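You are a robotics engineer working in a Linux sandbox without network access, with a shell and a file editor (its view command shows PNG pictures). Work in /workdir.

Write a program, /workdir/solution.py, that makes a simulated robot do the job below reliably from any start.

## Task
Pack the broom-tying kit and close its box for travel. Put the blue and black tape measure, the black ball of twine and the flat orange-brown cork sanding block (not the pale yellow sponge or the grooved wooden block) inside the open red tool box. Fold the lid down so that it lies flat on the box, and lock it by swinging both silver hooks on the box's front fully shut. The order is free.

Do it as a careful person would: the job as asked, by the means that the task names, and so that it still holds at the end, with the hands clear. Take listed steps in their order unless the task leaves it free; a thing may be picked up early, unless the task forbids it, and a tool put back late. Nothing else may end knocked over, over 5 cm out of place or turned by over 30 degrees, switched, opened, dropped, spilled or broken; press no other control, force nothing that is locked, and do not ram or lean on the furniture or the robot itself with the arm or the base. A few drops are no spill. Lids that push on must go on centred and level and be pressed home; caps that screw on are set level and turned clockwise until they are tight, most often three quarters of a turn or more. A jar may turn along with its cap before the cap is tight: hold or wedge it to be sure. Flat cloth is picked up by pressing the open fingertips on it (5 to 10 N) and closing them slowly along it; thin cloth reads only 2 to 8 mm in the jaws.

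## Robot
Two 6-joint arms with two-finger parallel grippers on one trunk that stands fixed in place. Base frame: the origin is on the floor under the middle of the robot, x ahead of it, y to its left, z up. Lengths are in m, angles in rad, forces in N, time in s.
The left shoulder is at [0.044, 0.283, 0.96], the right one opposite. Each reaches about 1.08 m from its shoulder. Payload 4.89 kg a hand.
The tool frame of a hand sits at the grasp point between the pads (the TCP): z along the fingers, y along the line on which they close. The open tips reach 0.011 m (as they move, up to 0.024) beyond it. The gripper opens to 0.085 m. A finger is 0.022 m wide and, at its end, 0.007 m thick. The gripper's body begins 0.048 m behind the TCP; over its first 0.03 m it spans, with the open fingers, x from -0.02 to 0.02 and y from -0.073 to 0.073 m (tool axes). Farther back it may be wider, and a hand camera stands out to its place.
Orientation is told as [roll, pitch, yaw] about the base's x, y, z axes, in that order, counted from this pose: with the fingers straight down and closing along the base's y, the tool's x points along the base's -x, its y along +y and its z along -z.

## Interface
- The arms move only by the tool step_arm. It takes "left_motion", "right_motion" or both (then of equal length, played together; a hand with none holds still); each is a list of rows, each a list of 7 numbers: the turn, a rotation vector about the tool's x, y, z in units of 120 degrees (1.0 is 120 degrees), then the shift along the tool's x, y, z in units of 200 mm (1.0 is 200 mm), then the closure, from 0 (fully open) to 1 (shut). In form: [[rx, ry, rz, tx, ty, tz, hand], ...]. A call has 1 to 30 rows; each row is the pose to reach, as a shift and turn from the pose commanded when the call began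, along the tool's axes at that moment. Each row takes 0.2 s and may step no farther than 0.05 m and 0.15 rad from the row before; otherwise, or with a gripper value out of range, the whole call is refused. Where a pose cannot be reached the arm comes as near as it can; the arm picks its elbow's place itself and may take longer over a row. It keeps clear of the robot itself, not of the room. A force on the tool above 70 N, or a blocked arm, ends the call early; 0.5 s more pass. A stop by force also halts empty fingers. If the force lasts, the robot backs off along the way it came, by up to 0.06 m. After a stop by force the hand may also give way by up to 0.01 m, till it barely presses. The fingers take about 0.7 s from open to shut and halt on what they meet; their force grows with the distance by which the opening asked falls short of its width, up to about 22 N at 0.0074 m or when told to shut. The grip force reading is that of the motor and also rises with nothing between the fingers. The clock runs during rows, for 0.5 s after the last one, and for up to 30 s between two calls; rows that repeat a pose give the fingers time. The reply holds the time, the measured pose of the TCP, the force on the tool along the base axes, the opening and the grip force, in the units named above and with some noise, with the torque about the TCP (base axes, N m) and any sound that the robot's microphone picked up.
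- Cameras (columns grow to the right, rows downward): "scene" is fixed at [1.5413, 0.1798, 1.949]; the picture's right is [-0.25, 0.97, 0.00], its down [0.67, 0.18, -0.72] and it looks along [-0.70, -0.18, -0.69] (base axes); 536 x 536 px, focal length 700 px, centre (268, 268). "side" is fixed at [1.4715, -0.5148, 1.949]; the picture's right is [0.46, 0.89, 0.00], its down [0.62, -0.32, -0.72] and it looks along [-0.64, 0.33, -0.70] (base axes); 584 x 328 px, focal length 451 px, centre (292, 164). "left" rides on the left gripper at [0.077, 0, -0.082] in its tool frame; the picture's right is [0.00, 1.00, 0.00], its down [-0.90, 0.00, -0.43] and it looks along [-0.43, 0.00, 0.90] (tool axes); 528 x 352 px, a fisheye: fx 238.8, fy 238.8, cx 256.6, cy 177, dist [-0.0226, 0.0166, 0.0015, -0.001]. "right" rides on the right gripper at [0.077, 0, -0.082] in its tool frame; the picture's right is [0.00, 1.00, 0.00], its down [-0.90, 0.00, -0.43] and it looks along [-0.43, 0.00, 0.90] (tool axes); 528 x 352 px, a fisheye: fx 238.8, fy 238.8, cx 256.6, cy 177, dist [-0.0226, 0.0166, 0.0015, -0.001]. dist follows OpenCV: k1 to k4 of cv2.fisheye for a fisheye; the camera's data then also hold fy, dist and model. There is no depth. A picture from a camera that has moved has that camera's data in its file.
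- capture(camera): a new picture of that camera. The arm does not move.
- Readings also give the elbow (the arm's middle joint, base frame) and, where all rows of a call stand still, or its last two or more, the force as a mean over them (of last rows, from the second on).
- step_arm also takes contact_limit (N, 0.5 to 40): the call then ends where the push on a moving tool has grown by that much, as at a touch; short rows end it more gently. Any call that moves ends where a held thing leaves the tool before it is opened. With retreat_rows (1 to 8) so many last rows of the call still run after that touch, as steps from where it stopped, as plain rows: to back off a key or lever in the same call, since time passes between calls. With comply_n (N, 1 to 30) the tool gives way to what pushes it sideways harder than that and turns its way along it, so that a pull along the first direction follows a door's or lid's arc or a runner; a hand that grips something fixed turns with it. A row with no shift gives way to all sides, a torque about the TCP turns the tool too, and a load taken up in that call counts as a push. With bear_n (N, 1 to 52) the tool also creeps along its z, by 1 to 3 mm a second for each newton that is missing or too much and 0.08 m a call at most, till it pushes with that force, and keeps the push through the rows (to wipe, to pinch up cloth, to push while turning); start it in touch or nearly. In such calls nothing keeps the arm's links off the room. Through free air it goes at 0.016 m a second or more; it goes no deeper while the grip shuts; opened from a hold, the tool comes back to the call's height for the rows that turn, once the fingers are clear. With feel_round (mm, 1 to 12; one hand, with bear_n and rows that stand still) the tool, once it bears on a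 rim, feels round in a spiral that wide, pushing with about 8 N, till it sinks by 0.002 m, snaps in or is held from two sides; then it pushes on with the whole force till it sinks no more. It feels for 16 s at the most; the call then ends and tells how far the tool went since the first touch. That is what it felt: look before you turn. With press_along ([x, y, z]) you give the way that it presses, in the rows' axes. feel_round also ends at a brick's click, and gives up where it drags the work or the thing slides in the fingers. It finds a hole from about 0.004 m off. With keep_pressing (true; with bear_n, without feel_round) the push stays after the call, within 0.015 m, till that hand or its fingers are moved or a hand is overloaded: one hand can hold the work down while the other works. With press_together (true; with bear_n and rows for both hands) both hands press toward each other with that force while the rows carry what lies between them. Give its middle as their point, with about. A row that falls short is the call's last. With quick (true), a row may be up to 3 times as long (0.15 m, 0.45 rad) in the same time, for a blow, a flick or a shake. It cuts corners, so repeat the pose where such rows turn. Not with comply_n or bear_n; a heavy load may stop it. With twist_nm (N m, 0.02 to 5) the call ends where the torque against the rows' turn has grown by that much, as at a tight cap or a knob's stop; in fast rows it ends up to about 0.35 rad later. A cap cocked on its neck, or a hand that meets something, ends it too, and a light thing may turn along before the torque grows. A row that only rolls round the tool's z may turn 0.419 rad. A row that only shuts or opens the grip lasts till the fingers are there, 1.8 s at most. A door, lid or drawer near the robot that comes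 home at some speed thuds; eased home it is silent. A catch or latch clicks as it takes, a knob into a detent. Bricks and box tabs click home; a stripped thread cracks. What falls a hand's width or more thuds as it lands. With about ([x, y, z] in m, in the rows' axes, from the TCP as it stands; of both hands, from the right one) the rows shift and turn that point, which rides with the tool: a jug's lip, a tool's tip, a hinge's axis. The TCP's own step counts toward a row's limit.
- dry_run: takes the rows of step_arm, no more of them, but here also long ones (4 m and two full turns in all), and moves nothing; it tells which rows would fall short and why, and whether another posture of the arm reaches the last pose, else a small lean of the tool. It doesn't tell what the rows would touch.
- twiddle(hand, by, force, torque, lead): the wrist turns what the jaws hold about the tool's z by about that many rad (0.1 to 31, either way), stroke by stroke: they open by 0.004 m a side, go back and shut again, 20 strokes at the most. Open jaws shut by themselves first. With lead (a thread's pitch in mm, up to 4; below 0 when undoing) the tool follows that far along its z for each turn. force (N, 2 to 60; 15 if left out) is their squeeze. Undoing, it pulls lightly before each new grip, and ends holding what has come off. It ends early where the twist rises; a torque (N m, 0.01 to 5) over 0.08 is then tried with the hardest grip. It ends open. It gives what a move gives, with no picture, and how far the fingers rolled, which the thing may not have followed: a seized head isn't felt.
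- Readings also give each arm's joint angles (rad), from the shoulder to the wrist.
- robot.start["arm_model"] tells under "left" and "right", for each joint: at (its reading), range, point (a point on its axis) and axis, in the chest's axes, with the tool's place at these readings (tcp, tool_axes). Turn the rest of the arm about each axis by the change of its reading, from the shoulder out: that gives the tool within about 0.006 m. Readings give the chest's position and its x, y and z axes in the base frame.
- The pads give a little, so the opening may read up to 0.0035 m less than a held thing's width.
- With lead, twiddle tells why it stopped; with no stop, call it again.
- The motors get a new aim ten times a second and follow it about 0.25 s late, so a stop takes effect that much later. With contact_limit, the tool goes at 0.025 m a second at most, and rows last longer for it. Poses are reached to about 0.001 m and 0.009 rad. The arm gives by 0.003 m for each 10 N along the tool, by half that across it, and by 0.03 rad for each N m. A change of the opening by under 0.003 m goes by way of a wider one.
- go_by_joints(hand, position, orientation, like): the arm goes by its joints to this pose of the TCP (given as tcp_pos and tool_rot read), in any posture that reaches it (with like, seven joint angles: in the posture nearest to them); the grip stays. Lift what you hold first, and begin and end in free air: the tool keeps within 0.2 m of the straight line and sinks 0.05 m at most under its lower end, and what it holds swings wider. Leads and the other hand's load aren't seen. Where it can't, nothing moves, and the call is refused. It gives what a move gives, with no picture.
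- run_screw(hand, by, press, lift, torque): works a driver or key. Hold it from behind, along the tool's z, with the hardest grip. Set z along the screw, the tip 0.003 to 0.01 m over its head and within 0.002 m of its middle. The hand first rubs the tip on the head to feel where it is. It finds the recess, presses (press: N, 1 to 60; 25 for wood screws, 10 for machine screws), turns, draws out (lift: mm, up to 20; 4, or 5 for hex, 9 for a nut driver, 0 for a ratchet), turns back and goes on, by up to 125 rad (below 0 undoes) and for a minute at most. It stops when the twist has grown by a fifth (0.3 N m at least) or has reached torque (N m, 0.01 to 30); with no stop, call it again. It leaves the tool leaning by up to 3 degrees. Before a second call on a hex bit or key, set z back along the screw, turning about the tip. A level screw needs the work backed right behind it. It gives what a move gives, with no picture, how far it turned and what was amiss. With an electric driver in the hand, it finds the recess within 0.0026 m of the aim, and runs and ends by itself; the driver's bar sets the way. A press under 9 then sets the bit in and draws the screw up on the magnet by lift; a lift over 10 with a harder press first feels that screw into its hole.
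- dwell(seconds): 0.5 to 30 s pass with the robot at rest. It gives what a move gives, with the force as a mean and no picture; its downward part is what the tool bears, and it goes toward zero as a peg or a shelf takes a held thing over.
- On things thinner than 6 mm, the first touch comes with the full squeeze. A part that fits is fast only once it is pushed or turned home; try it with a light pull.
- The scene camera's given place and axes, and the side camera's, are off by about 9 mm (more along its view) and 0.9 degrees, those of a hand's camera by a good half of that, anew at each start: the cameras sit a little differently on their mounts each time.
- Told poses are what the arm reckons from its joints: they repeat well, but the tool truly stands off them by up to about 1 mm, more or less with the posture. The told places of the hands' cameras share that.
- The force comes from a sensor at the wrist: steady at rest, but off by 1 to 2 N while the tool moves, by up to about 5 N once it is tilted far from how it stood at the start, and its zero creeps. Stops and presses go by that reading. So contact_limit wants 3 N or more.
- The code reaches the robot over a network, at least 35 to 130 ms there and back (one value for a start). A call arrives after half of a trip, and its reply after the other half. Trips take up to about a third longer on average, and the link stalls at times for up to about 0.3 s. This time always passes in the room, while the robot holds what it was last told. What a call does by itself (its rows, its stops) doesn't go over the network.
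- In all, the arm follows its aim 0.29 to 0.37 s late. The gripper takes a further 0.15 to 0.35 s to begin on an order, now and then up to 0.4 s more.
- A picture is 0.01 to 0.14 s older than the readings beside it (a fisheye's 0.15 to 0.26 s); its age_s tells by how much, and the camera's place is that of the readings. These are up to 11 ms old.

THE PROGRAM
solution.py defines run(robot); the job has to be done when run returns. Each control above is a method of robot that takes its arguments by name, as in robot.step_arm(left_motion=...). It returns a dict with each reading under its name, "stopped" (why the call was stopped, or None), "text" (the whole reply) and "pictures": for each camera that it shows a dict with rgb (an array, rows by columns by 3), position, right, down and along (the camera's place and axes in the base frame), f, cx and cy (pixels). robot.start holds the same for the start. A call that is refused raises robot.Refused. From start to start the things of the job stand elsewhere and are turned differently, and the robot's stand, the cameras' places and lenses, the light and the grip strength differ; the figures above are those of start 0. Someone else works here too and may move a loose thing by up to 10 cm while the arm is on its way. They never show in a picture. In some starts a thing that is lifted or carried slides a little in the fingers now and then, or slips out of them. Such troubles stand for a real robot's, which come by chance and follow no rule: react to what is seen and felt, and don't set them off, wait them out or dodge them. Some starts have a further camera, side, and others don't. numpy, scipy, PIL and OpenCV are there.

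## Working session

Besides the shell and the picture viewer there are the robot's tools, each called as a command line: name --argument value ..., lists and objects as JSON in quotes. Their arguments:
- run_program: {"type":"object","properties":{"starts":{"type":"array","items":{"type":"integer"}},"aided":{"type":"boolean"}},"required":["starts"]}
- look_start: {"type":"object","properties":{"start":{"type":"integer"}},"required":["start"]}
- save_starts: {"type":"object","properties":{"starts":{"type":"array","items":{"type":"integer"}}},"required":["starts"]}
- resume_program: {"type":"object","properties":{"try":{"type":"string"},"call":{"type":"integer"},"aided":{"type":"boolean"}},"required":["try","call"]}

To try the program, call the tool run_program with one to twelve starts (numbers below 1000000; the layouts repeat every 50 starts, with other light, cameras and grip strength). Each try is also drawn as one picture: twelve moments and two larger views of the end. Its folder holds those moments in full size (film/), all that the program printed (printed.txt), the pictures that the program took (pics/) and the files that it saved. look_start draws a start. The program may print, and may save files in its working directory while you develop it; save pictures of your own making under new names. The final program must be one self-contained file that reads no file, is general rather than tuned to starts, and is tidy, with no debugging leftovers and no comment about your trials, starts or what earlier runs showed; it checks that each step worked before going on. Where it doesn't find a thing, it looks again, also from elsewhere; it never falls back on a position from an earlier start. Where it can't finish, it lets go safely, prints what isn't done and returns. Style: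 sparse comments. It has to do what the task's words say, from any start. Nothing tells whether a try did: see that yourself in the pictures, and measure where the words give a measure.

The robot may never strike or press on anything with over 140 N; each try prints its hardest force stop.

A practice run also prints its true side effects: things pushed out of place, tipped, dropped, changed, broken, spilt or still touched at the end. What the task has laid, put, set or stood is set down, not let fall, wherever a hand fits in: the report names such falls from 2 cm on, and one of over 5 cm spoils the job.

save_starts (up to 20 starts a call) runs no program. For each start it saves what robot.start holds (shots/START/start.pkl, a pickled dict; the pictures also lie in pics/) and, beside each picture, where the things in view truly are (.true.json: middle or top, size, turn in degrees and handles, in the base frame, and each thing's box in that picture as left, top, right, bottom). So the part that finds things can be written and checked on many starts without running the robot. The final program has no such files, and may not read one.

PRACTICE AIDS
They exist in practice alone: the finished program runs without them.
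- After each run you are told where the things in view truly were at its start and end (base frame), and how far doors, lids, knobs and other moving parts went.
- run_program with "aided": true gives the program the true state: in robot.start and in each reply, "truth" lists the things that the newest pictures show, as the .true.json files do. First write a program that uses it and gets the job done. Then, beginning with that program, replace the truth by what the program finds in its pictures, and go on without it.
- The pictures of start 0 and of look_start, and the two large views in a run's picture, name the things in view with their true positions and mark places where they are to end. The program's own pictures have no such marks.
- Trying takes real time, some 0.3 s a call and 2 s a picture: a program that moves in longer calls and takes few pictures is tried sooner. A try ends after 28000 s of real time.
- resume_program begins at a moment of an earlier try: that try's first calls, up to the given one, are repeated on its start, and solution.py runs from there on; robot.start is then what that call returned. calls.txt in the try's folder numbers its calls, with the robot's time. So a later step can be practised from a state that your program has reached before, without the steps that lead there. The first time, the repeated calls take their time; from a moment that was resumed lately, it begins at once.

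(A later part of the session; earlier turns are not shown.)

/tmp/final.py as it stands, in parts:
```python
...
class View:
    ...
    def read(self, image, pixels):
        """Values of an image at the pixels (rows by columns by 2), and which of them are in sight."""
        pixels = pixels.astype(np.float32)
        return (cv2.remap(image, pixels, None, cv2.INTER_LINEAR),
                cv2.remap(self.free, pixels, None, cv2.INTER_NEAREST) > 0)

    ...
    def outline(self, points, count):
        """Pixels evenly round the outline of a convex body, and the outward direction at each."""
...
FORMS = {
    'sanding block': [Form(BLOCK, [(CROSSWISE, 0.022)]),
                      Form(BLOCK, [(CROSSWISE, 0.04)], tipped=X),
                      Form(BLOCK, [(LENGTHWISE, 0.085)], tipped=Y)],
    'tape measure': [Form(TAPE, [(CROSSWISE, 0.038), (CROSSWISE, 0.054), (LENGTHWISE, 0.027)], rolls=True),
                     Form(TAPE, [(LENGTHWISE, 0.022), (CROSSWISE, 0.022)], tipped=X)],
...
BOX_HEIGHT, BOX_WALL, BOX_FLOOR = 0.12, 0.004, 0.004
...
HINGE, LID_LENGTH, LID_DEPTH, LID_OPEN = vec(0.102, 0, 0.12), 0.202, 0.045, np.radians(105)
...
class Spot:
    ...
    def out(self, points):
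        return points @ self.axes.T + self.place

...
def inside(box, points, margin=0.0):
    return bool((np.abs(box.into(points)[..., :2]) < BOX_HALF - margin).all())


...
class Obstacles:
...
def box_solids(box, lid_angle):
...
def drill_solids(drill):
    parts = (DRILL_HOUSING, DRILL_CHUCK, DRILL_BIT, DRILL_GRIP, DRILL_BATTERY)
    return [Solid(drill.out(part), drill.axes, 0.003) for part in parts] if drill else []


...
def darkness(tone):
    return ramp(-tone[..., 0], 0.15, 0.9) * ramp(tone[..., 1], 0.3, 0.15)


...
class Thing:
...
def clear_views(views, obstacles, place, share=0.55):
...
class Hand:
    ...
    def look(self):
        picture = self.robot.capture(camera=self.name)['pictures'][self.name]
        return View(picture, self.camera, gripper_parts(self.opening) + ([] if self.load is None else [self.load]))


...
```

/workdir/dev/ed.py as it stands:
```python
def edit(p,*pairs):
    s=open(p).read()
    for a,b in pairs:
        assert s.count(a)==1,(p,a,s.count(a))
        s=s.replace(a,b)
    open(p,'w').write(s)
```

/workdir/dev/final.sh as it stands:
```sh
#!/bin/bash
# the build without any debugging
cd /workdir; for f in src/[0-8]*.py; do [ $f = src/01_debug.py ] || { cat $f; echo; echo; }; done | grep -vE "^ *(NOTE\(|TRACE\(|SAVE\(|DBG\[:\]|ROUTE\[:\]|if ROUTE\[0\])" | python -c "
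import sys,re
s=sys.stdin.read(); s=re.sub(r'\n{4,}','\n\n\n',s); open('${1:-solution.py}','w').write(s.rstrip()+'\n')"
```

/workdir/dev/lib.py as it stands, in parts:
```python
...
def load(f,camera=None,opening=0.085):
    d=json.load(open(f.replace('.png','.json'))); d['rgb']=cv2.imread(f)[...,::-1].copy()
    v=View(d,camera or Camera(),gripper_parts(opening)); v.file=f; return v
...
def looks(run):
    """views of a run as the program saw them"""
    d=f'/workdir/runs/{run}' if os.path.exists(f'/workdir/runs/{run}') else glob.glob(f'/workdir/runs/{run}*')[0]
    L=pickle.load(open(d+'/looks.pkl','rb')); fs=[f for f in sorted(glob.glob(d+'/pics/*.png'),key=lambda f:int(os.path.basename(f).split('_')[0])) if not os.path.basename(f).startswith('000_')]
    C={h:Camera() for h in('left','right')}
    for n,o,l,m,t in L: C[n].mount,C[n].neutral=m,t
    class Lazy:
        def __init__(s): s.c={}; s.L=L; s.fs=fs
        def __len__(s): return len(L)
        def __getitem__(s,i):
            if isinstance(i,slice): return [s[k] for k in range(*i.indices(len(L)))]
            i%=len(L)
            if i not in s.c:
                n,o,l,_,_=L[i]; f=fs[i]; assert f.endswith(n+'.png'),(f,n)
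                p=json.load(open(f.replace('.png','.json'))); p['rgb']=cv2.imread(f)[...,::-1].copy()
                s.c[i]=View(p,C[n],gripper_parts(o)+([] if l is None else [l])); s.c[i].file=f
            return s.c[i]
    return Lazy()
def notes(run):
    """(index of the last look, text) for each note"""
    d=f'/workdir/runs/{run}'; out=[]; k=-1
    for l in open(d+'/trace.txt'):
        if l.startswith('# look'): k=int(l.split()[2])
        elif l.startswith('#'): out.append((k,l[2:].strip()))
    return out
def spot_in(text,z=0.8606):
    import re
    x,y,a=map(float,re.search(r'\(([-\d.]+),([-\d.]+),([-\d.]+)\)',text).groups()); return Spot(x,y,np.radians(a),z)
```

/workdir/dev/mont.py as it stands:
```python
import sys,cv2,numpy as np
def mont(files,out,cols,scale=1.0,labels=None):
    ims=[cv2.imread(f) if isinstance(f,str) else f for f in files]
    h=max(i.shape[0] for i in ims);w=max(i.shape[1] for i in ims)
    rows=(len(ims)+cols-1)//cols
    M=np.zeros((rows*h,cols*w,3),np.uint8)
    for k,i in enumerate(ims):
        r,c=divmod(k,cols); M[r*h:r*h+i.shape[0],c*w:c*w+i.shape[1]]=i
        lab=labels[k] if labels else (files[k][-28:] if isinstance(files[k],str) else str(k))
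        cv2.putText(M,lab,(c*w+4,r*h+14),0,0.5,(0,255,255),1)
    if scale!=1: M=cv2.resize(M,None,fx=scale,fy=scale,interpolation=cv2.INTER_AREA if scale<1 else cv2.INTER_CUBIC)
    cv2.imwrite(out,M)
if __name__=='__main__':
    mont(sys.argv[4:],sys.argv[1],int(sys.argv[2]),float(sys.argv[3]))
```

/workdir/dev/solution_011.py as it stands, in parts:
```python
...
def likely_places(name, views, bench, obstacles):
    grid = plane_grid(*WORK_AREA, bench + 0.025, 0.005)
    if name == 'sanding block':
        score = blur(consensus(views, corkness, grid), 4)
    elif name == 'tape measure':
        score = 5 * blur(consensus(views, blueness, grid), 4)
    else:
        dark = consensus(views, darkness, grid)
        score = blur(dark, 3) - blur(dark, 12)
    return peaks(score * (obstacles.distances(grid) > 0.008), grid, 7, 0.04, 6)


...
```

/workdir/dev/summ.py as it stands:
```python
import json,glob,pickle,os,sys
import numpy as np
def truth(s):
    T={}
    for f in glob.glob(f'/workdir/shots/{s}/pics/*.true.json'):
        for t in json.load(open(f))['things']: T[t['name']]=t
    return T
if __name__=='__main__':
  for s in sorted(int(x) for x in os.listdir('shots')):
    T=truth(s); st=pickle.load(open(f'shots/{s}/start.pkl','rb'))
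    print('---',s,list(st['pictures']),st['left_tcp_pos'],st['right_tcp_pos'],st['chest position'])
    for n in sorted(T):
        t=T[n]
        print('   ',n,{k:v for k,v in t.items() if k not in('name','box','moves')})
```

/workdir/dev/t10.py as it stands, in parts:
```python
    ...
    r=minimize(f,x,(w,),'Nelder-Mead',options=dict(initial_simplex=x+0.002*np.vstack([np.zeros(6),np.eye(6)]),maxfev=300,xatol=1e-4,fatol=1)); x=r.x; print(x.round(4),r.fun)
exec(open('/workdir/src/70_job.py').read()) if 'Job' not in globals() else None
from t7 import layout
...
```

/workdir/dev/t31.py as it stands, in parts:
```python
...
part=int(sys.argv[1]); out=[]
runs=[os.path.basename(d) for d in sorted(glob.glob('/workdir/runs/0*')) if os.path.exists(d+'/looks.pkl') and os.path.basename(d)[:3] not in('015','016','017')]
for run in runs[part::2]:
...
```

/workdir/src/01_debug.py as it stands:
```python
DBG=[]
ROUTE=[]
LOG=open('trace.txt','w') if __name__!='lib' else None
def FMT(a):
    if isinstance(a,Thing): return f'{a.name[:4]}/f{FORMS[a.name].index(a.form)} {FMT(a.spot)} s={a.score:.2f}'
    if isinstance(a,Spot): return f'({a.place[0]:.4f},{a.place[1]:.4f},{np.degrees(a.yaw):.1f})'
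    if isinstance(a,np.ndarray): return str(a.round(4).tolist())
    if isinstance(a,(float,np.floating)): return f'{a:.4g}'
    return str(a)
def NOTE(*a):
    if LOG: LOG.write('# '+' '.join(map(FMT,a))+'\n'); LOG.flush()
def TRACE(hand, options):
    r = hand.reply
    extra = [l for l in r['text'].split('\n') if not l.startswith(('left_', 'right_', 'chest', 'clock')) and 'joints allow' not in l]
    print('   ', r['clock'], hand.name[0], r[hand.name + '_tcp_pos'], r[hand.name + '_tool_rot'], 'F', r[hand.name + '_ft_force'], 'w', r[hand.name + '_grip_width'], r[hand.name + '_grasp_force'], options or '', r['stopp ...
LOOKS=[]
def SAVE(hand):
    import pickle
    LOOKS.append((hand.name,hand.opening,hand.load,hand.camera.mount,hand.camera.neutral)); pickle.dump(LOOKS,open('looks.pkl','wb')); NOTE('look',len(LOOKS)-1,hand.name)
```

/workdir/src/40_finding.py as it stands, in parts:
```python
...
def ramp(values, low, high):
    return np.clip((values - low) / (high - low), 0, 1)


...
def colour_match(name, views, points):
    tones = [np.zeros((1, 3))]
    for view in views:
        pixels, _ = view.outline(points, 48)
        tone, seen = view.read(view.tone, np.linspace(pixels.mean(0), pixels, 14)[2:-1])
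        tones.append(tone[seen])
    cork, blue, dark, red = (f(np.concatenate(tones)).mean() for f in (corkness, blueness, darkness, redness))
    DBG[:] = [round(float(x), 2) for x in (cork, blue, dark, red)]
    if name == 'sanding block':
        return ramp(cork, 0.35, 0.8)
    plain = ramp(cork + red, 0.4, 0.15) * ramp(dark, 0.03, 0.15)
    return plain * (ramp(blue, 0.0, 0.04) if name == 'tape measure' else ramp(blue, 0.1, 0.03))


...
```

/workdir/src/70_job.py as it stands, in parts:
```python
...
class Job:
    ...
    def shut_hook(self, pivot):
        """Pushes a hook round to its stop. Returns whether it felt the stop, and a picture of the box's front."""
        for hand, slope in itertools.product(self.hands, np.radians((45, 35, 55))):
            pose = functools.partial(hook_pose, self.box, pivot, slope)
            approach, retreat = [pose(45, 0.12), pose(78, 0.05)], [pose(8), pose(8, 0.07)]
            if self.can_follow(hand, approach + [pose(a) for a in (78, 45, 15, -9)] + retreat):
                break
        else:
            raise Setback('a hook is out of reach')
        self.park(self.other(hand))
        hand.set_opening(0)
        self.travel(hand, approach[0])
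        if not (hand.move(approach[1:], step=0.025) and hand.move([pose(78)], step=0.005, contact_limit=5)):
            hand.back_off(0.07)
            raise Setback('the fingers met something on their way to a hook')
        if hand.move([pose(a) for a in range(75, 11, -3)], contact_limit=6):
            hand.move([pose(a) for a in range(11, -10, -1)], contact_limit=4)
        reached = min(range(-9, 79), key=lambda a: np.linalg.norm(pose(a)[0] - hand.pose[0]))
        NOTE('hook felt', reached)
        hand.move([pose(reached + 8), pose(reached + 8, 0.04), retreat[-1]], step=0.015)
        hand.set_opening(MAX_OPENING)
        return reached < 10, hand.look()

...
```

```bash
cd /workdir; export OMP_NUM_THREADS=1 OPENBLAS_NUM_THREADS=1; cat > dev/t32.py <<'E'
from lib import *
D=sum((pickle.load(open(f'/tmp/ball{p}.pkl','rb')) for p in (0,1)),[])
def feats(d):
    t=np.concatenate(d['tones']); b=t[:,0]
    return dict(dark=darkness(t).mean(),p90=np.percentile(b,90),p50=np.median(b),p10=np.percentile(b,10),sd=np.mean([x[:,0].std() for x in d['tones'] if len(x)>20]))
T=[d for d in D if d['true'] and d['form']==0]
print(len(T),'true: score',np.percentile([d['score'] for d in T],[0,5,50,100]).round(2))
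for k in feats(T[0]): print(k,np.percentile([feats(d)[k] for d in T],[0,5,50,95,100]).round(2))
print('weakest true')
for d in sorted(T,key=lambda d:d['score'])[:8]: print(d['run'],d['place'].round(2),round(d['score'],2),d['views'],{k:round(float(v),2) for k,v in feats(d).items()})
print('false')
for d in sorted([d for d in D if not d['true']],key=lambda d:-d['score'])[:40]: print(d['run'],d['form'],d['place'].round(2),round(d['score'],2),d['views'],{k:round(float(v),2) for k,v in feats(d).items()})
E
cd dev; python t32.py
```

```text
74 true: score [0.56 0.58 0.68 0.75]
dark [0.37 0.37 0.54 0.7  0.74]
p90 [-0.5  -0.49 -0.34 -0.22 -0.17]
p50 [-0.71 -0.68 -0.5  -0.39 -0.34]
p10 [-1.15 -1.08 -0.9  -0.69 -0.65]
sd [0.09 0.12 0.18 0.25 0.27]
weakest true
011_start14 [ 0.7  -0.11  0.86] 0.56 [6, 7, 5, 8, 1] {'dark': 0.45, 'p90': -0.17, 'p50': -0.41, 'p10': -0.96, 'sd': 0.25}
020_start64 [ 0.7  -0.11  0.86] 0.56 [6, 7, 5, 8, 1] {'dark': 0.46, 'p90': -0.2, 'p50': -0.42, 'p10': -0.93, 'sd': 0.24}
021_start73 [ 0.68 -0.43  0.86] 0.58 [8, 7, 9, 6, 5] {'dark': 0.47, 'p90': -0.25, 'p50': -0.43, 'p10': -0.96, 'sd': 0.2}
020_start50 [ 0.61 -0.48  0.86] 0.58 [8, 7, 9, 5] {'dark': 0.53, 'p90': -0.31, 'p50': -0.48, 'p10': -0.98, 'sd': 0.17}
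019_start11 [ 0.52 -0.51  0.86] 0.58 [7, 9, 8, 5] {'dark': 0.67, 'p90': -0.42, 'p50': -0.63, 'p10': -1.01, 'sd': 0.19}
012_start11 [ 0.52 -0.51  0.86] 0.59 [7, 9, 8, 5] {'dark': 0.67, 'p90': -0.42, 'p50': -0.63, 'p10': -0.99, 'sd': 0.18}
013_start23 [ 0.68 -0.43  0.86] 0.59 [8, 7, 9, 6, 5] {'dark': 0.51, 'p90': -0.27, 'p50': -0.46, 'p10': -1.01, 'sd': 0.22}
011_start8 [ 0.53 -0.28  0.86] 0.59 [7, 8, 9, 5, 6] {'dark': 0.37, 'p90': -0.28, 'p50': -0.39, 'p10': -0.69, 'sd': 0.15}
false
021_start66 1 [0.83 0.71 0.86] 0.58 [3, 4] {'dark': 0.27, 'p90': -0.08, 'p50': -0.31, 'p10': -0.64, 'sd': 0.21}
021_start66 0 [0.83 0.71 0.86] 0.51 [3, 4] {'dark': 0.27, 'p90': -0.05, 'p50': -0.3, 'p10': -0.64, 'sd': 0.22}
019_start33 1 [0.84 0.71 0.86] 0.5 [3, 4, 2] {'dark': 0.38, 'p90': -0.09, 'p50': -0.41, 'p10': -0.78, 'sd': 0.23}
019_start35 1 [0.84 0.7  0.86] 0.48 [3, 4, 2] {'dark': 0.45, 'p90': -0.12, 'p50': -0.47, 'p10': -0.83, 'sd': 0.23}
021_start65 1 [0.83 0.7  0.86] 0.47 [3, 4, 2] {'dark': 0.43, 'p90': -0.09, 'p50': -0.46, 'p10': -0.82, 'sd': 0.24}
020_start71 1 [0.88 0.66 0.86] 0.47 [3, 4, 2] {'dark': 0.42, 'p90': -0.12, 'p50': -0.45, 'p10': -0.75, 'sd': 0.22}
012_start15 1 [0.83 0.7  0.86] 0.46 [3, 4, 2] {'dark': 0.34, 'p90': -0.05, 'p50': -0.38, 'p10': -0.69, 'sd': 0.22}
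020_start62 1 [0.88 0.65 0.86] 0.46 [3, 2, 4] {'dark': 0.38, 'p90': -0.07, 'p50': -0.41, 'p10': -0.77, 'sd': 0.23}
020_start52 1 [0.88 0.65 0.86] 0.46 [3, 2, 4] {'dark': 0.34, 'p90': -0.06, 'p50': -0.37, 'p10': -0.72, 'sd': 0.22}
018_start30 1 [ 0.71 -0.79  0.86] 0.46 [9, 7] {'dark': 0.52, 'p90': -0.31, 'p50': -0.54, 'p10': -0.79, 'sd': 0.18}
020_start57 1 [0.83 0.66 0.86] 0.44 [3, 4, 2] {'dark': 0.4, 'p90': -0.06, 'p50': -0.44, 'p10': -0.76, 'sd': 0.25}
010_start6 1 [ 0.71 -0.78  0.86] 0.44 [9, 7] {'dark': 0.57, 'p90': -0.33, 'p50': -0.59, 'p10': -0.84, 'sd': 0.19}
013_start18 1 [0.83 0.66 0.86] 0.44 [3, 4, 2] {'dark': 0.35, 'p90': -0.09, 'p50': -0.38, 'p10': -0.71, 'sd': 0.23}
011_start10 1 [ 0.71 -0.78  0.86] 0.42 [9, 7] {'dark': 0.55, 'p90': -0.33, 'p50': -0.56, 'p10': -0.81, 'sd': 0.18}
019_start33 0 [0.84 0.7  0.86] 0.42 [3, 4, 2] {'dark': 0.37, 'p90': -0.06, 'p50': -0.4, 'p10': -0.78, 'sd': 0.24}
020_start52 0 [0.88 0.65 0.86] 0.4 [3, 2, 4] {'dark': 0.33, 'p90': -0.05, 'p50': -0.34, 'p10': -0.72, 'sd': 0.24}
020_start62 0 [0.87 0.65 0.86] 0.39 [3, 2, 4] {'dark': 0.36, 'p90': -0.05, 'p50': -0.38, 'p10': -0.76, 'sd': 0.25}
019_start35 0 [0.84 0.7  0.86] 0.39 [3, 4, 2] {'dark': 0.43, 'p90': -0.1, 'p50': -0.45, 'p10': -0.82, 'sd': 0.25}
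011_start9 1 [ 0.7  -0.78  0.86] 0.39 [9, 7] {'dark': 0.63, 'p90': -0.4, 'p50': -0.61, 'p10': -0.9, 'sd': 0.19}
021_start65 0 [0.83 0.7  0.86] 0.39 [3, 4, 2] {'dark': 0.41, 'p90': -0.07, 'p50': -0.43, 'p10': -0.82, 'sd': 0.25}
020_start71 0 [0.88 0.66 0.86] 0.38 [3, 4, 2] {'dark': 0.4, 'p90': -0.08, 'p50': -0.43, 'p10': -0.75, 'sd': 0.24}
020_start57 0 [0.83 0.66 0.86] 0.38 [3, 4, 2] {'dark': 0.39, 'p90': -0.06, 'p50': -0.43, 'p10': -0.75, 'sd': 0.25}
018_start30 0 [ 0.71 -0.79  0.86] 0.37 [9, 7] {'dark': 0.52, 'p90': -0.3, 'p50': -0.54, 'p10': -0.82, 'sd': 0.19}
010_start6 0 [ 0.71 -0.78  0.86] 0.37 [9, 7] {'dark': 0.57, 'p90': -0.33, 'p50': -0.58, 'p10': -0.85, 'sd': 0.2}
013_start18 0 [0.83 0.66 0.86] 0.36 [3, 4, 2] {'dark': 0.34, 'p90': -0.07, 'p50': -0.37, 'p10': -0.71, 'sd': 0.24}
012_start15 0 [0.83 0.7  0.86] 0.36 [3, 4, 2] {'dark': 0.32, 'p90': -0.02, 'p50': -0.37, 'p10': -0.69, 'sd': 0.23}
013_start23 1 [ 0.98 -0.39  0.86] 0.35 [7, 6] {'dark': 0.23, 'p90': -0.01, 'p50': -0.17, 'p10': -0.77, 'sd': 0.27}
011_start10 0 [ 0.71 -0.78  0.86] 0.35 [9, 7] {'dark': 0.55, 'p90': -0.33, 'p50': -0.56, 'p10': -0.84, 'sd': 0.19}
018_start26 1 [ 0.71 -0.83  0.86] 0.34 [9] {'dark': 0.68, 'p90': -0.44, 'p50': -0.65, 'p10': -0.96, 'sd': 0.2}
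012_start9 0 [ 0.71 -0.78  0.86] 0.34 [9, 7] {'dark': 0.63, 'p90': -0.41, 'p50': -0.61, 'p10': -0.9, 'sd': 0.19}
021_start38 0 [ 0.94 -0.37  0.86] 0.34 [7, 6] {'dark': 0.31, 'p90': -0.04, 'p50': -0.25, 'p10': -0.93, 'sd': 0.33}
020_start54 1 [ 0.99 -0.19  0.86] 0.34 [6, 7] {'dark': 0.16, 'p90': 0.15, 'p50': -0.03, 'p10': -0.64, 'sd': 0.3}
021_start66 1 [ 0.71 -0.83  0.86] 0.34 [9] {'dark': 0.42, 'p90': -0.23, 'p50': -0.45, 'p10': -0.73, 'sd': 0.19}
021_start54 1 [ 0.99 -0.19  0.86] 0.34 [6, 7] {'dark': 0.16, 'p90': 0.15, 'p50': -0.0, 'p10': -0.63, 'sd': 0.3}
011_start11 1 [ 0.71 -0.83  0.86] 0.33 [9] {'dark': 0.57, 'p90': -0.34, 'p50': -0.57, 'p10': -0.89, 'sd': 0.2}
012_start9 1 [ 0.9  -0.38  0.86] 0.33 [8, 6] {'dark': 0.25, 'p90': -0.09, 'p50': -0.28, 'p10': -0.62, 'sd': 0.19}
014_start25 1 [ 0.99 -0.16  0.86] 0.33 [6, 7] {'dark': 0.16, 'p90': 0.2, 'p50': 0.02, 'p10': -0.63, 'sd': 0.32}
019_start35 1 [ 0.53 -0.05  0.86] 0.33 [7, 5, 6, 0, 9] {'dark': 0.19, 'p90': -0.1, 'p50': -0.31, 'p10': -1.05, 'sd': 0.25}
021_start56 1 [ 0.91 -0.38  0.86] 0.33 [8, 6] {'dark': 0.24, 'p90': -0.01, 'p50': -0.27, 'p10': -0.64, 'sd': 0.22}
018_start31 1 [ 0.76 -0.83  0.86] 0.33 [9] {'dark': 0.66, 'p90': -0.42, 'p50': -0.63, 'p10': -0.95, 'sd': 0.2}
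```

```bash
cd /workdir; grep "^#" runs/021_start54/trace.txt | grep -v "route" | cut -c1-130 | head -120
```

```text
# look 0 left
# look 1 left
# look 2 left
# look 3 left
# look 4 left
# look 5 right
# look 6 right
# look 7 right
# look 8 right
# look 9 right
# calibrated 0.8591 1184
# box (0.7527,0.1004,-0.1) 0.3464 1.833
# drill (0.8153,-0.4311,80.6) [np.float64(0.44537839179114347)]
# found sand/f0 (0.5801,-0.2517,-1.5) s=0.74 | next sand/f0 (0.8114,0.5343,93.5) s=0.10
# found tape/f0 (0.6025,-0.3496,116.4) s=0.69 | next tape/f0 (0.9691,0.6248,154.9) s=0.00
# found ball/f0 (0.6738,-0.5034,0.0) s=0.62 | next ball/f0 (0.9845,-0.1842,0.0) s=0.28
# plan tape measure right 0 0.032 0.056 30 0.0322
# look 10 right
# check tape/f0 (0.6029,-0.3499,116.4) s=0.57 0.0005365
# joint tape/f0 (0.6026,-0.3497,116.3) s=0.69 0.0002507
# carry [[0.6057, -0.356, 0.9103, 0.4449, 0.0], [0.6057, -0.356, 0.9253, 0.4449, 0.0], [0.6057, -0.356, 0.9403, 0.4449, 0.0], [0.6
# look 11 right
# check tape/f0 (0.6021,-0.3504,114.6) s=0.57 0.0009064
# look 12 right
# box check (0.7528,0.0960,-0.0) 0.3003 1.833
# set down [0.0002, 0.0005, 0.0001]
# look 13 right
# placed tape/f0 (0.7529,0.2004,-270.1) s=0.00 tape/f0 (0.7538,0.2007,-272.0) s=0.48
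# plan sanding block right 0 0.062 0.085 -7 0.09806
# look 14 right
# check sand/f0 (0.5808,-0.2522,-2.0) s=0.69 0.0009174
# joint sand/f0 (0.5804,-0.2519,-1.6) s=0.75 0.0004801
# carry [[0.5783, -0.2516, 0.8987, 0.0, 0.0], [0.5764, -0.2516, 0.9136, 0.0, 0.0], [0.5746, -0.2515, 0.9285, 0.0, 0.0], [0.6058, -
# look 15 right
# check sand/f0 (0.5821,-0.2519,-1.3) s=0.67 0.001999
# look 16 right
# box check (0.7516,0.1009,-0.8) 0.2097 1.833
# set down [0.0002, -0.0002, -0.0]
# look 17 right
# placed sand/f0 (0.7526,0.0804,89.9) s=0.00 sand/f0 (0.7516,0.0816,89.7) s=0.70
# plan ball of twine right 0 0.07467 0.085 -7 0.06162
# look 18 right
# check ball/f0 (0.6727,-0.5070,0.0) s=0.53 0.00376
# joint ball/f0 (0.6743,-0.5032,0.0) s=0.61 0.0005058
# carry [[0.6725, -0.5047, 0.908, 0.0, 0.0], [0.6712, -0.506, 0.9229, 0.0, 0.0], [0.6699, -0.5073, 0.9378, 0.0, 0.0], [0.6754, -0.
# look 19 right
# check ball/f0 (0.6736,-0.5066,0.0) s=0.41 0.003241
# SETBACK Setback: the ball of twine slipped out of the fingers
# look 20 left
# look 21 left
# look 22 left
# look 23 left
# look 24 left
# look 25 right
# look 26 right
# look 27 right
# look 28 right
# look 29 right
# box (0.7525,0.1006,-0.1) 0.3427 1.833
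# drill (0.8154,-0.4322,80.6) [np.float64(0.436900337749624)]
# look 30 left
# look 31 left
# look 32 left
# box check (0.7518,0.1018,0.3) 0.3378 1.833
# found sand/f0 (0.7547,0.0839,90.2) s=0.69 | next sand/f2 (0.7417,0.0811,-1.9) s=0.29
# found tape/f0 (0.7555,0.2064,94.6) s=0.61 | next tape/f0 (0.7340,0.6416,94.6) s=0.00
# found ball/f0 (0.6750,-0.3696,0.0) s=0.64 | next ball/f1 (0.9516,-0.4305,136.1) s=0.26
# plan ball of twine right 0 0.07519 0.085 -7 0.03543
# look 33 right
# check ball/f0 (0.6780,-0.3703,0.0) s=0.63 0.003045
# joint ball/f0 (0.6760,-0.3706,0.0) s=0.65 0.001419
# carry [[0.6741, -0.3712, 0.908, 0.0, 0.0], [0.6732, -0.3728, 0.9229, 0.0, 0.0], [0.6723, -0.3744, 0.9378, 0.0, 0.0], [0.6799, -0
# look 34 right
# check ball/f0 (0.6760,-0.3731,0.0) s=0.52 0.003613
# SETBACK Setback: the ball of twine slipped out of the fingers
# look 35 left
# look 36 left
# look 37 left
# look 38 left
# look 39 left
# look 40 right
# look 41 right
# look 42 right
# look 43 right
# look 44 right
# box (0.7523,0.1003,-0.0) 0.345 1.833
# drill (0.8166,-0.4312,83.4) [np.float64(0.4364309685334873)]
# look 45 left
# look 46 left
# look 47 left
# box check (0.7518,0.1015,0.3) 0.3357 1.833
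# found sand/f0 (0.7546,0.0840,90.1) s=0.70 | next sand/f2 (0.7419,0.0806,-0.2) s=0.27
# found tape/f0 (0.7557,0.2065,88.6) s=0.60 | next tape/f0 (0.9563,0.6336,155.6) s=0.00
# found ball/f0 (0.7743,-0.2269,0.0) s=0.69 | next ball/f0 (0.9777,-0.1858,0.0) s=0.19
# plan ball of twine right 0 0.0755 0.085 -7 0.02627
# look 48 right
# check ball/f0 (0.7739,-0.2290,0.0) s=0.62 0.002166
# joint ball/f0 (0.7742,-0.2280,0.0) s=0.69 0.001141
# carry [[0.7726, -0.2274, 0.908, 0.0, 0.0], [0.7656, -0.2292, 0.9212, 0.0, 0.0], [0.7638, -0.2297, 0.936, 0.0, 0.0], [0.762, -0.2
# look 49 right
# check ball/f0 (0.7715,-0.2277,0.0) s=0.49 0.002889
# look 50 right
# box check (0.7499,0.1077,0.5) 0.2546 1.833
# set down [0.0002, 0.0004, 0.0004]
# look 51 right
# placed ball/f0 (0.7526,-0.0385,-104.7) s=0.00 ball/f0 (0.7519,-0.0409,0.0) s=0.69
# look 52 left
# look 53 left
# look 54 left
# box check (0.7517,0.1016,0.3) 0.3324 1.833
# found sand/f0 (0.7532,0.0844,90.6) s=0.64 | next sand/f2 (0.7415,0.0752,-1.9) s=0.33
# found tape/f0 (0.7557,0.2057,87.6) s=0.64 | next tape/f0 (0.6630,0.4359,30.0) s=0.00
# found ball/f0 (0.7542,-0.0375,0.0) s=0.68 | next ball/f0 (0.4102,0.0621,0.0) s=0.28
# look 55 left
# look 56 left
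# look 57 left
# box check (0.7507,0.1021,0.2) 0.402 0
# hook felt 7
# look 58 right
# box check (0.7501,0.0989,-0.3) 0.3113 0
```

```bash
cd /workdir; export OMP_NUM_THREADS=1 OPENBLAS_NUM_THREADS=1; cat > dev/t33.py <<'E'
from lib import *
import re
part=int(sys.argv[1]); out=[]
runs=[os.path.basename(d) for d in sorted(glob.glob('/workdir/runs/0*')) if os.path.exists(d+'/looks.pkl')]
for run in runs[part::2]:
    try:
        V=looks(run); N=notes(run); bench=0.8606; streak=[]; box=drill=None
        for k,t in N:
            if t.startswith('look'): streak.append(k)
            elif t.startswith('box ('): box=spot_in(t,bench)
            elif t.startswith('drill ('): drill=spot_in(t,bench)
            elif t.startswith('found ball') and box:
                O=Obstacles(box_solids(box,LID_OPEN)+drill_solids(drill))
                for j,s in enumerate(t.split('| next')):
                    m=re.search(r'ball/f(\d).*s=([-\d.]+)',s)
                    if not m or float(m[2])<0.35: continue
                    sp=spot_in(s,bench); sp=Spot(*sp.place[:2],sp.yaw,bench+BOX_FLOOR*inside(box,sp.place))
                    th=Thing('ball of twine',FORMS['ball of twine'][int(m[1])],sp)
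                    tones=[]
                    for view in clear_views([V[i] for i in streak],O,sp.place):
                        pixels,_=view.outline(th.points,48)
                        tone,seen=view.read(view.tone,np.linspace(pixels.mean(0),pixels,14)[2:-1]); tones.append(tone[seen])
                    if tones: out.append((run,k,j,int(m[1]),sp.place[:2].round(2),inside(box,sp.place),float(m[2]),len(streak),np.percentile(np.concatenate(tones)[:,0],[80,90,95]).round(2)))
            elif t.startswith(('plan','SETBACK','placed','check','hook')): streak=[]
    except Exception as e: print(run,repr(e)[:90])
pickle.dump(out,open(f'/tmp/ballb{part}.pkl','wb')); print(len(out))
E
cd dev; python t33.py 0 & python t33.py 1; wait; python - <<'E'
import pickle,numpy as np
D=sum((pickle.load(open(f'/tmp/ballb{p}.pkl','rb')) for p in (0,1)),[])
for d in sorted([d for d in D if d[2]==0],key=lambda d:-d[-1][1])[:22]: print(*d)
print('tipped')
for d in D:
    if d[2]==0 and d[3]==1: print(*d)
print('next')
for d in sorted([d for d in D if d[2]==1],key=lambda d:-d[6])[:25]: print(*d)
E
```

```text
0
0
tipped
next
```

```bash
cd /workdir; export OMP_NUM_THREADS=1 OPENBLAS_NUM_THREADS=1; python - <<'E'
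s=open('dev/t33.py').read()
print(s.count("out.append"))
E
cd dev; python - <<'E'
from lib import *
N=notes('021_start54'); print(N[:3], N[14:17])
E
```

```text
1
[(9, 'calibrated 0.8591 1184'), (9, 'box (0.7527,0.1004,-0.1) 0.3464 1.833'), (9, 'drill (0.8153,-0.4311,80.6) [np.float64(0.44537839179114347)]')] [(13, 'plan sanding block right 0 0.062 0.085 -7 0.09806'), (14, 'check sand/f0 (0.5808,-0.2522,-2.0) s=0.69 0.0009174'), (14, 'joint sand/f0 (0.5804,-0.2519,-1.6) s=0.75 0.0004801')]
```

```bash
cd /workdir; export OMP_NUM_THREADS=1 OPENBLAS_NUM_THREADS=1; python - <<'E'
s=open('dev/t33.py').read()
s=s.replace("streak=[]; box","k0=-1; box").replace("            if t.startswith('look'): streak.append(k)\n            elif","            streak=list(range(k0+1,k+1))\n            if").replace("'hook')): streak=[]","'hook')): k0=k")
open('dev/t33.py','w').write(s)
E
cd dev; python t33.py 0 & python t33.py 1; wait; python - <<'E'
import pickle,numpy as np
D=sum((pickle.load(open(f'/tmp/ballb{p}.pkl','rb')) for p in (0,1)),[])
for d in sorted([d for d in D if d[2]==0],key=lambda d:-d[-1][1])[:22]: print(*d)
print('tipped')
for d in D:
    if d[2]==0 and d[3]==1: print(*d)
print('next')
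for d in sorted([d for d in D if d[2]==1],key=lambda d:-d[6])[:25]: print(*d)
E
```

```text
175
215
011_start9 119 0 0 [0.85 0.76] False 0.41 13 [-0.05  0.05  0.11]
011_start9 158 0 1 [0.84 0.75] False 0.51 13 [-0.09 -0.    0.06]
011_start9 183 0 1 [0.84 0.75] False 0.51 13 [-0.11 -0.    0.06]
011_start9 105 0 1 [0.84 0.75] False 0.49 13 [-0.14 -0.06  0.  ]
011_start14 9 0 0 [ 0.7  -0.11] False 0.55 10 [-0.21 -0.17 -0.13]
010_start5 44 0 0 [ 0.66 -0.35] False 0.7 13 [-0.23 -0.19 -0.14]
021_start54 32 0 0 [ 0.68 -0.37] False 0.64 13 [-0.23 -0.19 -0.15]
010_start0 29 0 0 [ 0.61 -0.47] False 0.61 10 [-0.25 -0.2  -0.18]
011_start9 220 0 1 [ 0.71 -0.78] False 0.45 25 [-0.29 -0.2  -0.13]
014_start25 9 0 0 [ 0.78 -0.24] False 0.61 10 [-0.26 -0.2  -0.17]
020_start64 9 0 0 [ 0.7  -0.11] False 0.55 10 [-0.24 -0.2  -0.14]
019_start34 9 0 0 [ 0.61 -0.38] False 0.71 10 [-0.27 -0.21 -0.17]
013_start23 54 0 0 [ 0.7 -0.3] False 0.71 13 [-0.25 -0.21 -0.17]
013_start23 24 0 0 [ 0.68 -0.43] False 0.6 13 [-0.26 -0.22 -0.19]
021_start54 47 0 0 [ 0.77 -0.23] False 0.69 13 [-0.29 -0.22 -0.17]
019_start1 9 0 0 [ 0.57 -0.19] False 0.72 10 [-0.26 -0.23 -0.2 ]
014_start25 22 0 0 [ 0.78 -0.24] False 0.55 13 [-0.29 -0.23 -0.18]
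018_start29 9 0 0 [ 0.68 -0.15] False 0.74 10 [-0.29 -0.23 -0.18]
010_start5 9 0 0 [ 0.65 -0.41] False 0.65 10 [-0.28 -0.24 -0.21]
012_start5 9 0 0 [ 0.65 -0.41] False 0.65 10 [-0.29 -0.24 -0.21]
021_start75 9 0 0 [ 0.78 -0.24] False 0.61 10 [-0.28 -0.24 -0.19]
010_start0 69 0 0 [ 0.61 -0.47] False 0.61 10 [-0.3  -0.25 -0.21]
tipped
010_start5 29 0 1 [ 0.65 -0.39] False 0.65 13 [-0.31 -0.26 -0.21]
012_start11 32 0 1 [0.66 0.07] True 0.62 13 [-0.59 -0.51 -0.45]
012_start11 35 0 1 [0.66 0.07] True 0.63 16 [-0.61 -0.52 -0.46]
013_start22 43 0 1 [0.75 0.21] True 0.76 13 [-0.57 -0.51 -0.46]
013_start22 46 0 1 [0.75 0.21] True 0.74 16 [-0.6  -0.56 -0.5 ]
011_start9 65 0 1 [ 0.44 -0.4 ] False 0.69 13 [-0.55 -0.51 -0.46]
011_start9 105 0 1 [0.84 0.75] False 0.49 13 [-0.14 -0.06  0.  ]
011_start9 145 0 1 [ 0.98 -0.63] False 0.44 25 [-0.73 -0.54 -0.36]
011_start9 158 0 1 [0.84 0.75] False 0.51 13 [-0.09 -0.    0.06]
011_start9 183 0 1 [0.84 0.75] False 0.51 13 [-0.11 -0.    0.06]
011_start9 220 0 1 [ 0.71 -0.78] False 0.45 25 [-0.29 -0.2  -0.13]
013_start20 74 0 1 [0.71 0.06] True 0.57 25 [-0.48 -0.45 -0.42]
019_start38 53 0 1 [0.78 0.07] True 0.73 3 [-0.62 -0.6  -0.57]
next
013_start17 39 1 0 [0.88 0.7 ] False 0.56 13 [-0.1   0.02  0.09]
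013_start17 53 1 0 [0.87 0.7 ] False 0.54 13 [-0.1   0.01  0.09]
010_start6 9 1 0 [0.83 0.75] False 0.53 10 [0.   0.08 0.12]
021_start66 9 1 0 [0.83 0.71] False 0.52 10 [-0.16 -0.08 -0.02]
021_start74 9 1 0 [0.83 0.7 ] False 0.51 10 [-0.15 -0.04  0.04]
011_start9 65 1 1 [0.84 0.75] False 0.51 13 [-0.07 -0.    0.07]
014_start26 173 1 1 [ 0.71 -0.83] False 0.49 25 [-0.4  -0.31 -0.23]
014_start26 223 1 1 [ 0.71 -0.83] False 0.49 25 [-0.41 -0.29 -0.21]
012_start11 32 1 1 [0.84 0.71] False 0.48 13 [-0.08  0.01  0.09]
014_start26 198 1 1 [ 0.7  -0.83] False 0.48 25 [-0.46 -0.34 -0.25]
014_start26 273 1 1 [ 0.71 -0.83] False 0.48 25 [-0.32 -0.23 -0.13]
013_start20 74 1 0 [ 0.81 -0.84] False 0.48 25 [-0.41 -0.25 -0.15]
014_start26 73 1 1 [ 0.71 -0.83] False 0.47 25 [-0.38 -0.27 -0.18]
014_start26 123 1 1 [ 1.  -0.7] False 0.47 25 [-0.73 -0.34 -0.28]
019_start38 53 1 1 [ 0.95 -0.15] False 0.47 3 [-0.1  -0.08 -0.07]
011_start10 24 1 0 [0.36 0.11] False 0.46 3 [-1.35 -1.28 -1.17]
014_start26 298 1 1 [ 1.  -0.7] False 0.46 25 [-0.83 -0.41 -0.36]
012_start19 26 1 0 [0.36 0.09] False 0.45 3 [-1.25 -1.17 -1.01]
014_start26 248 1 1 [ 0.98 -0.66] False 0.45 25 [-0.74 -0.57 -0.28]
020_start57 24 1 1 [0.36 0.06] False 0.45 3 [-1.35 -1.26 -0.47]
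011_start11 54 1 0 [0.36 0.08] False 0.45 3 [-1.28 -1.19 -1.1 ]
011_start9 92 1 1 [ 0.71 -0.78] False 0.45 25 [-0.37 -0.27 -0.17]
011_start9 170 1 1 [ 0.71 -0.78] False 0.45 25 [-0.37 -0.28 -0.17]
019_start11 39 1 0 [0.36 0.08] False 0.45 3 [-1.3  -1.21 -1.15]
019_start33 39 1 0 [0.36 0.08] False 0.45 3 [-1.26 -1.19 -1.03]
```

```bash
cd /workdir; export OMP_NUM_THREADS=1 OPENBLAS_NUM_THREADS=1; cp -r src dev/src_021; python - <<'E'
import sys; sys.path.insert(0,'dev')
from ed import edit
edit('src/40_finding.py',
("""    cork, blue, dark, red = (f(np.concatenate(tones)).mean() for f in (corkness, blueness, darkness, redness))
""","""    tones = np.concatenate(tones)
    cork, blue, dark, red = (measure(tones).mean() for measure in (corkness, blueness, darkness, redness))
"""),
("""    return plain * (ramp(blue, 0.0, 0.04) if name == 'tape measure' else ramp(blue, 0.1, 0.03))
""","""    if name == 'tape measure':
        return plain * ramp(blue, 0.0, 0.04)
    matt = ramp(np.percentile(tones[:, 0], 90), 0.05, -0.15)
    return plain * matt * ramp(blue, 0.1, 0.03)
"""))
edit('src/70_job.py',("return reached < 10, hand.look()","return reached < 12, hand.look()"))
E
cd dev; python t31.py 0 & python t31.py 1; wait; python t32.py | head -28
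```

```text
116
113
74 true: score [0.56 0.58 0.68 0.75]
dark [0.37 0.37 0.54 0.7  0.74]
p90 [-0.5  -0.49 -0.34 -0.22 -0.17]
p50 [-0.71 -0.68 -0.5  -0.39 -0.34]
p10 [-1.15 -1.08 -0.9  -0.69 -0.65]
sd [0.09 0.12 0.18 0.25 0.27]
weakest true
011_start14 [ 0.7  -0.11  0.86] 0.56 [6, 7, 5, 8, 1] {'dark': 0.45, 'p90': -0.17, 'p50': -0.41, 'p10': -0.96, 'sd': 0.25}
020_start64 [ 0.7  -0.11  0.86] 0.56 [6, 7, 5, 8, 1] {'dark': 0.46, 'p90': -0.2, 'p50': -0.42, 'p10': -0.93, 'sd': 0.24}
021_start73 [ 0.68 -0.43  0.86] 0.58 [8, 7, 9, 6, 5] {'dark': 0.47, 'p90': -0.25, 'p50': -0.43, 'p10': -0.96, 'sd': 0.2}
020_start50 [ 0.61 -0.48  0.86] 0.58 [8, 7, 9, 5] {'dark': 0.53, 'p90': -0.31, 'p50': -0.48, 'p10': -0.98, 'sd': 0.17}
019_start11 [ 0.52 -0.51  0.86] 0.58 [7, 9, 8, 5] {'dark': 0.67, 'p90': -0.42, 'p50': -0.63, 'p10': -1.01, 'sd': 0.19}
012_start11 [ 0.52 -0.51  0.86] 0.59 [7, 9, 8, 5] {'dark': 0.67, 'p90': -0.42, 'p50': -0.63, 'p10': -0.99, 'sd': 0.18}
013_start23 [ 0.68 -0.43  0.86] 0.59 [8, 7, 9, 6, 5] {'dark': 0.51, 'p90': -0.27, 'p50': -0.46, 'p10': -1.01, 'sd': 0.22}
011_start8 [ 0.53 -0.28  0.86] 0.59 [7, 8, 9, 5, 6] {'dark': 0.37, 'p90': -0.28, 'p50': -0.39, 'p10': -0.69, 'sd': 0.15}
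false
018_start30 1 [ 0.71 -0.79  0.86] 0.46 [9, 7] {'dark': 0.52, 'p90': -0.31, 'p50': -0.54, 'p10': -0.79, 'sd': 0.18}
010_start6 1 [ 0.71 -0.78  0.86] 0.44 [9, 7] {'dark': 0.57, 'p90': -0.33, 'p50': -0.59, 'p10': -0.84, 'sd': 0.19}
011_start10 1 [ 0.71 -0.78  0.86] 0.42 [9, 7] {'dark': 0.55, 'p90': -0.33, 'p50': -0.56, 'p10': -0.81, 'sd': 0.18}
020_start71 1 [0.88 0.66 0.86] 0.41 [3, 4, 2] {'dark': 0.42, 'p90': -0.13, 'p50': -0.45, 'p10': -0.75, 'sd': 0.22}
019_start35 1 [0.84 0.7  0.86] 0.4 [3, 4, 2] {'dark': 0.44, 'p90': -0.13, 'p50': -0.46, 'p10': -0.83, 'sd': 0.23}
021_start66 1 [0.83 0.71 0.86] 0.39 [3, 4] {'dark': 0.27, 'p90': -0.09, 'p50': -0.31, 'p10': -0.64, 'sd': 0.21}
011_start9 1 [ 0.7  -0.78  0.86] 0.39 [9, 7] {'dark': 0.63, 'p90': -0.4, 'p50': -0.61, 'p10': -0.9, 'sd': 0.19}
018_start30 0 [ 0.71 -0.79  0.86] 0.37 [9, 7] {'dark': 0.52, 'p90': -0.3, 'p50': -0.54, 'p10': -0.82, 'sd': 0.19}
010_start6 0 [ 0.71 -0.78  0.86] 0.37 [9, 7] {'dark': 0.57, 'p90': -0.33, 'p50': -0.58, 'p10': -0.85, 'sd': 0.2}
021_start65 1 [0.83 0.7  0.86] 0.35 [3, 4, 2] {'dark': 0.42, 'p90': -0.11, 'p50': -0.45, 'p10': -0.81, 'sd': 0.24}
011_start10 0 [ 0.71 -0.78  0.86] 0.35 [9, 7] {'dark': 0.55, 'p90': -0.33, 'p50': -0.56, 'p10': -0.84, 'sd': 0.19}
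018_start26 1 [ 0.71 -0.83  0.86] 0.34 [9] {'dark': 0.68, 'p90': -0.44, 'p50': -0.65, 'p10': -0.96, 'sd': 0.2}
```

```bash
cd /workdir; dev/final.sh; awk 'length>120' solution.py; grep -nE "NOTE|DBG|ROUTE|TRACE|SAVE|open\(" solution.py; wc -l solution.py; python -m pyflakes solution.py 2>&1 | head; python -c "import solution"; rm -rf __pycache__
```

```text
1559 solution.py
python3.13: No module named pyflakes
```

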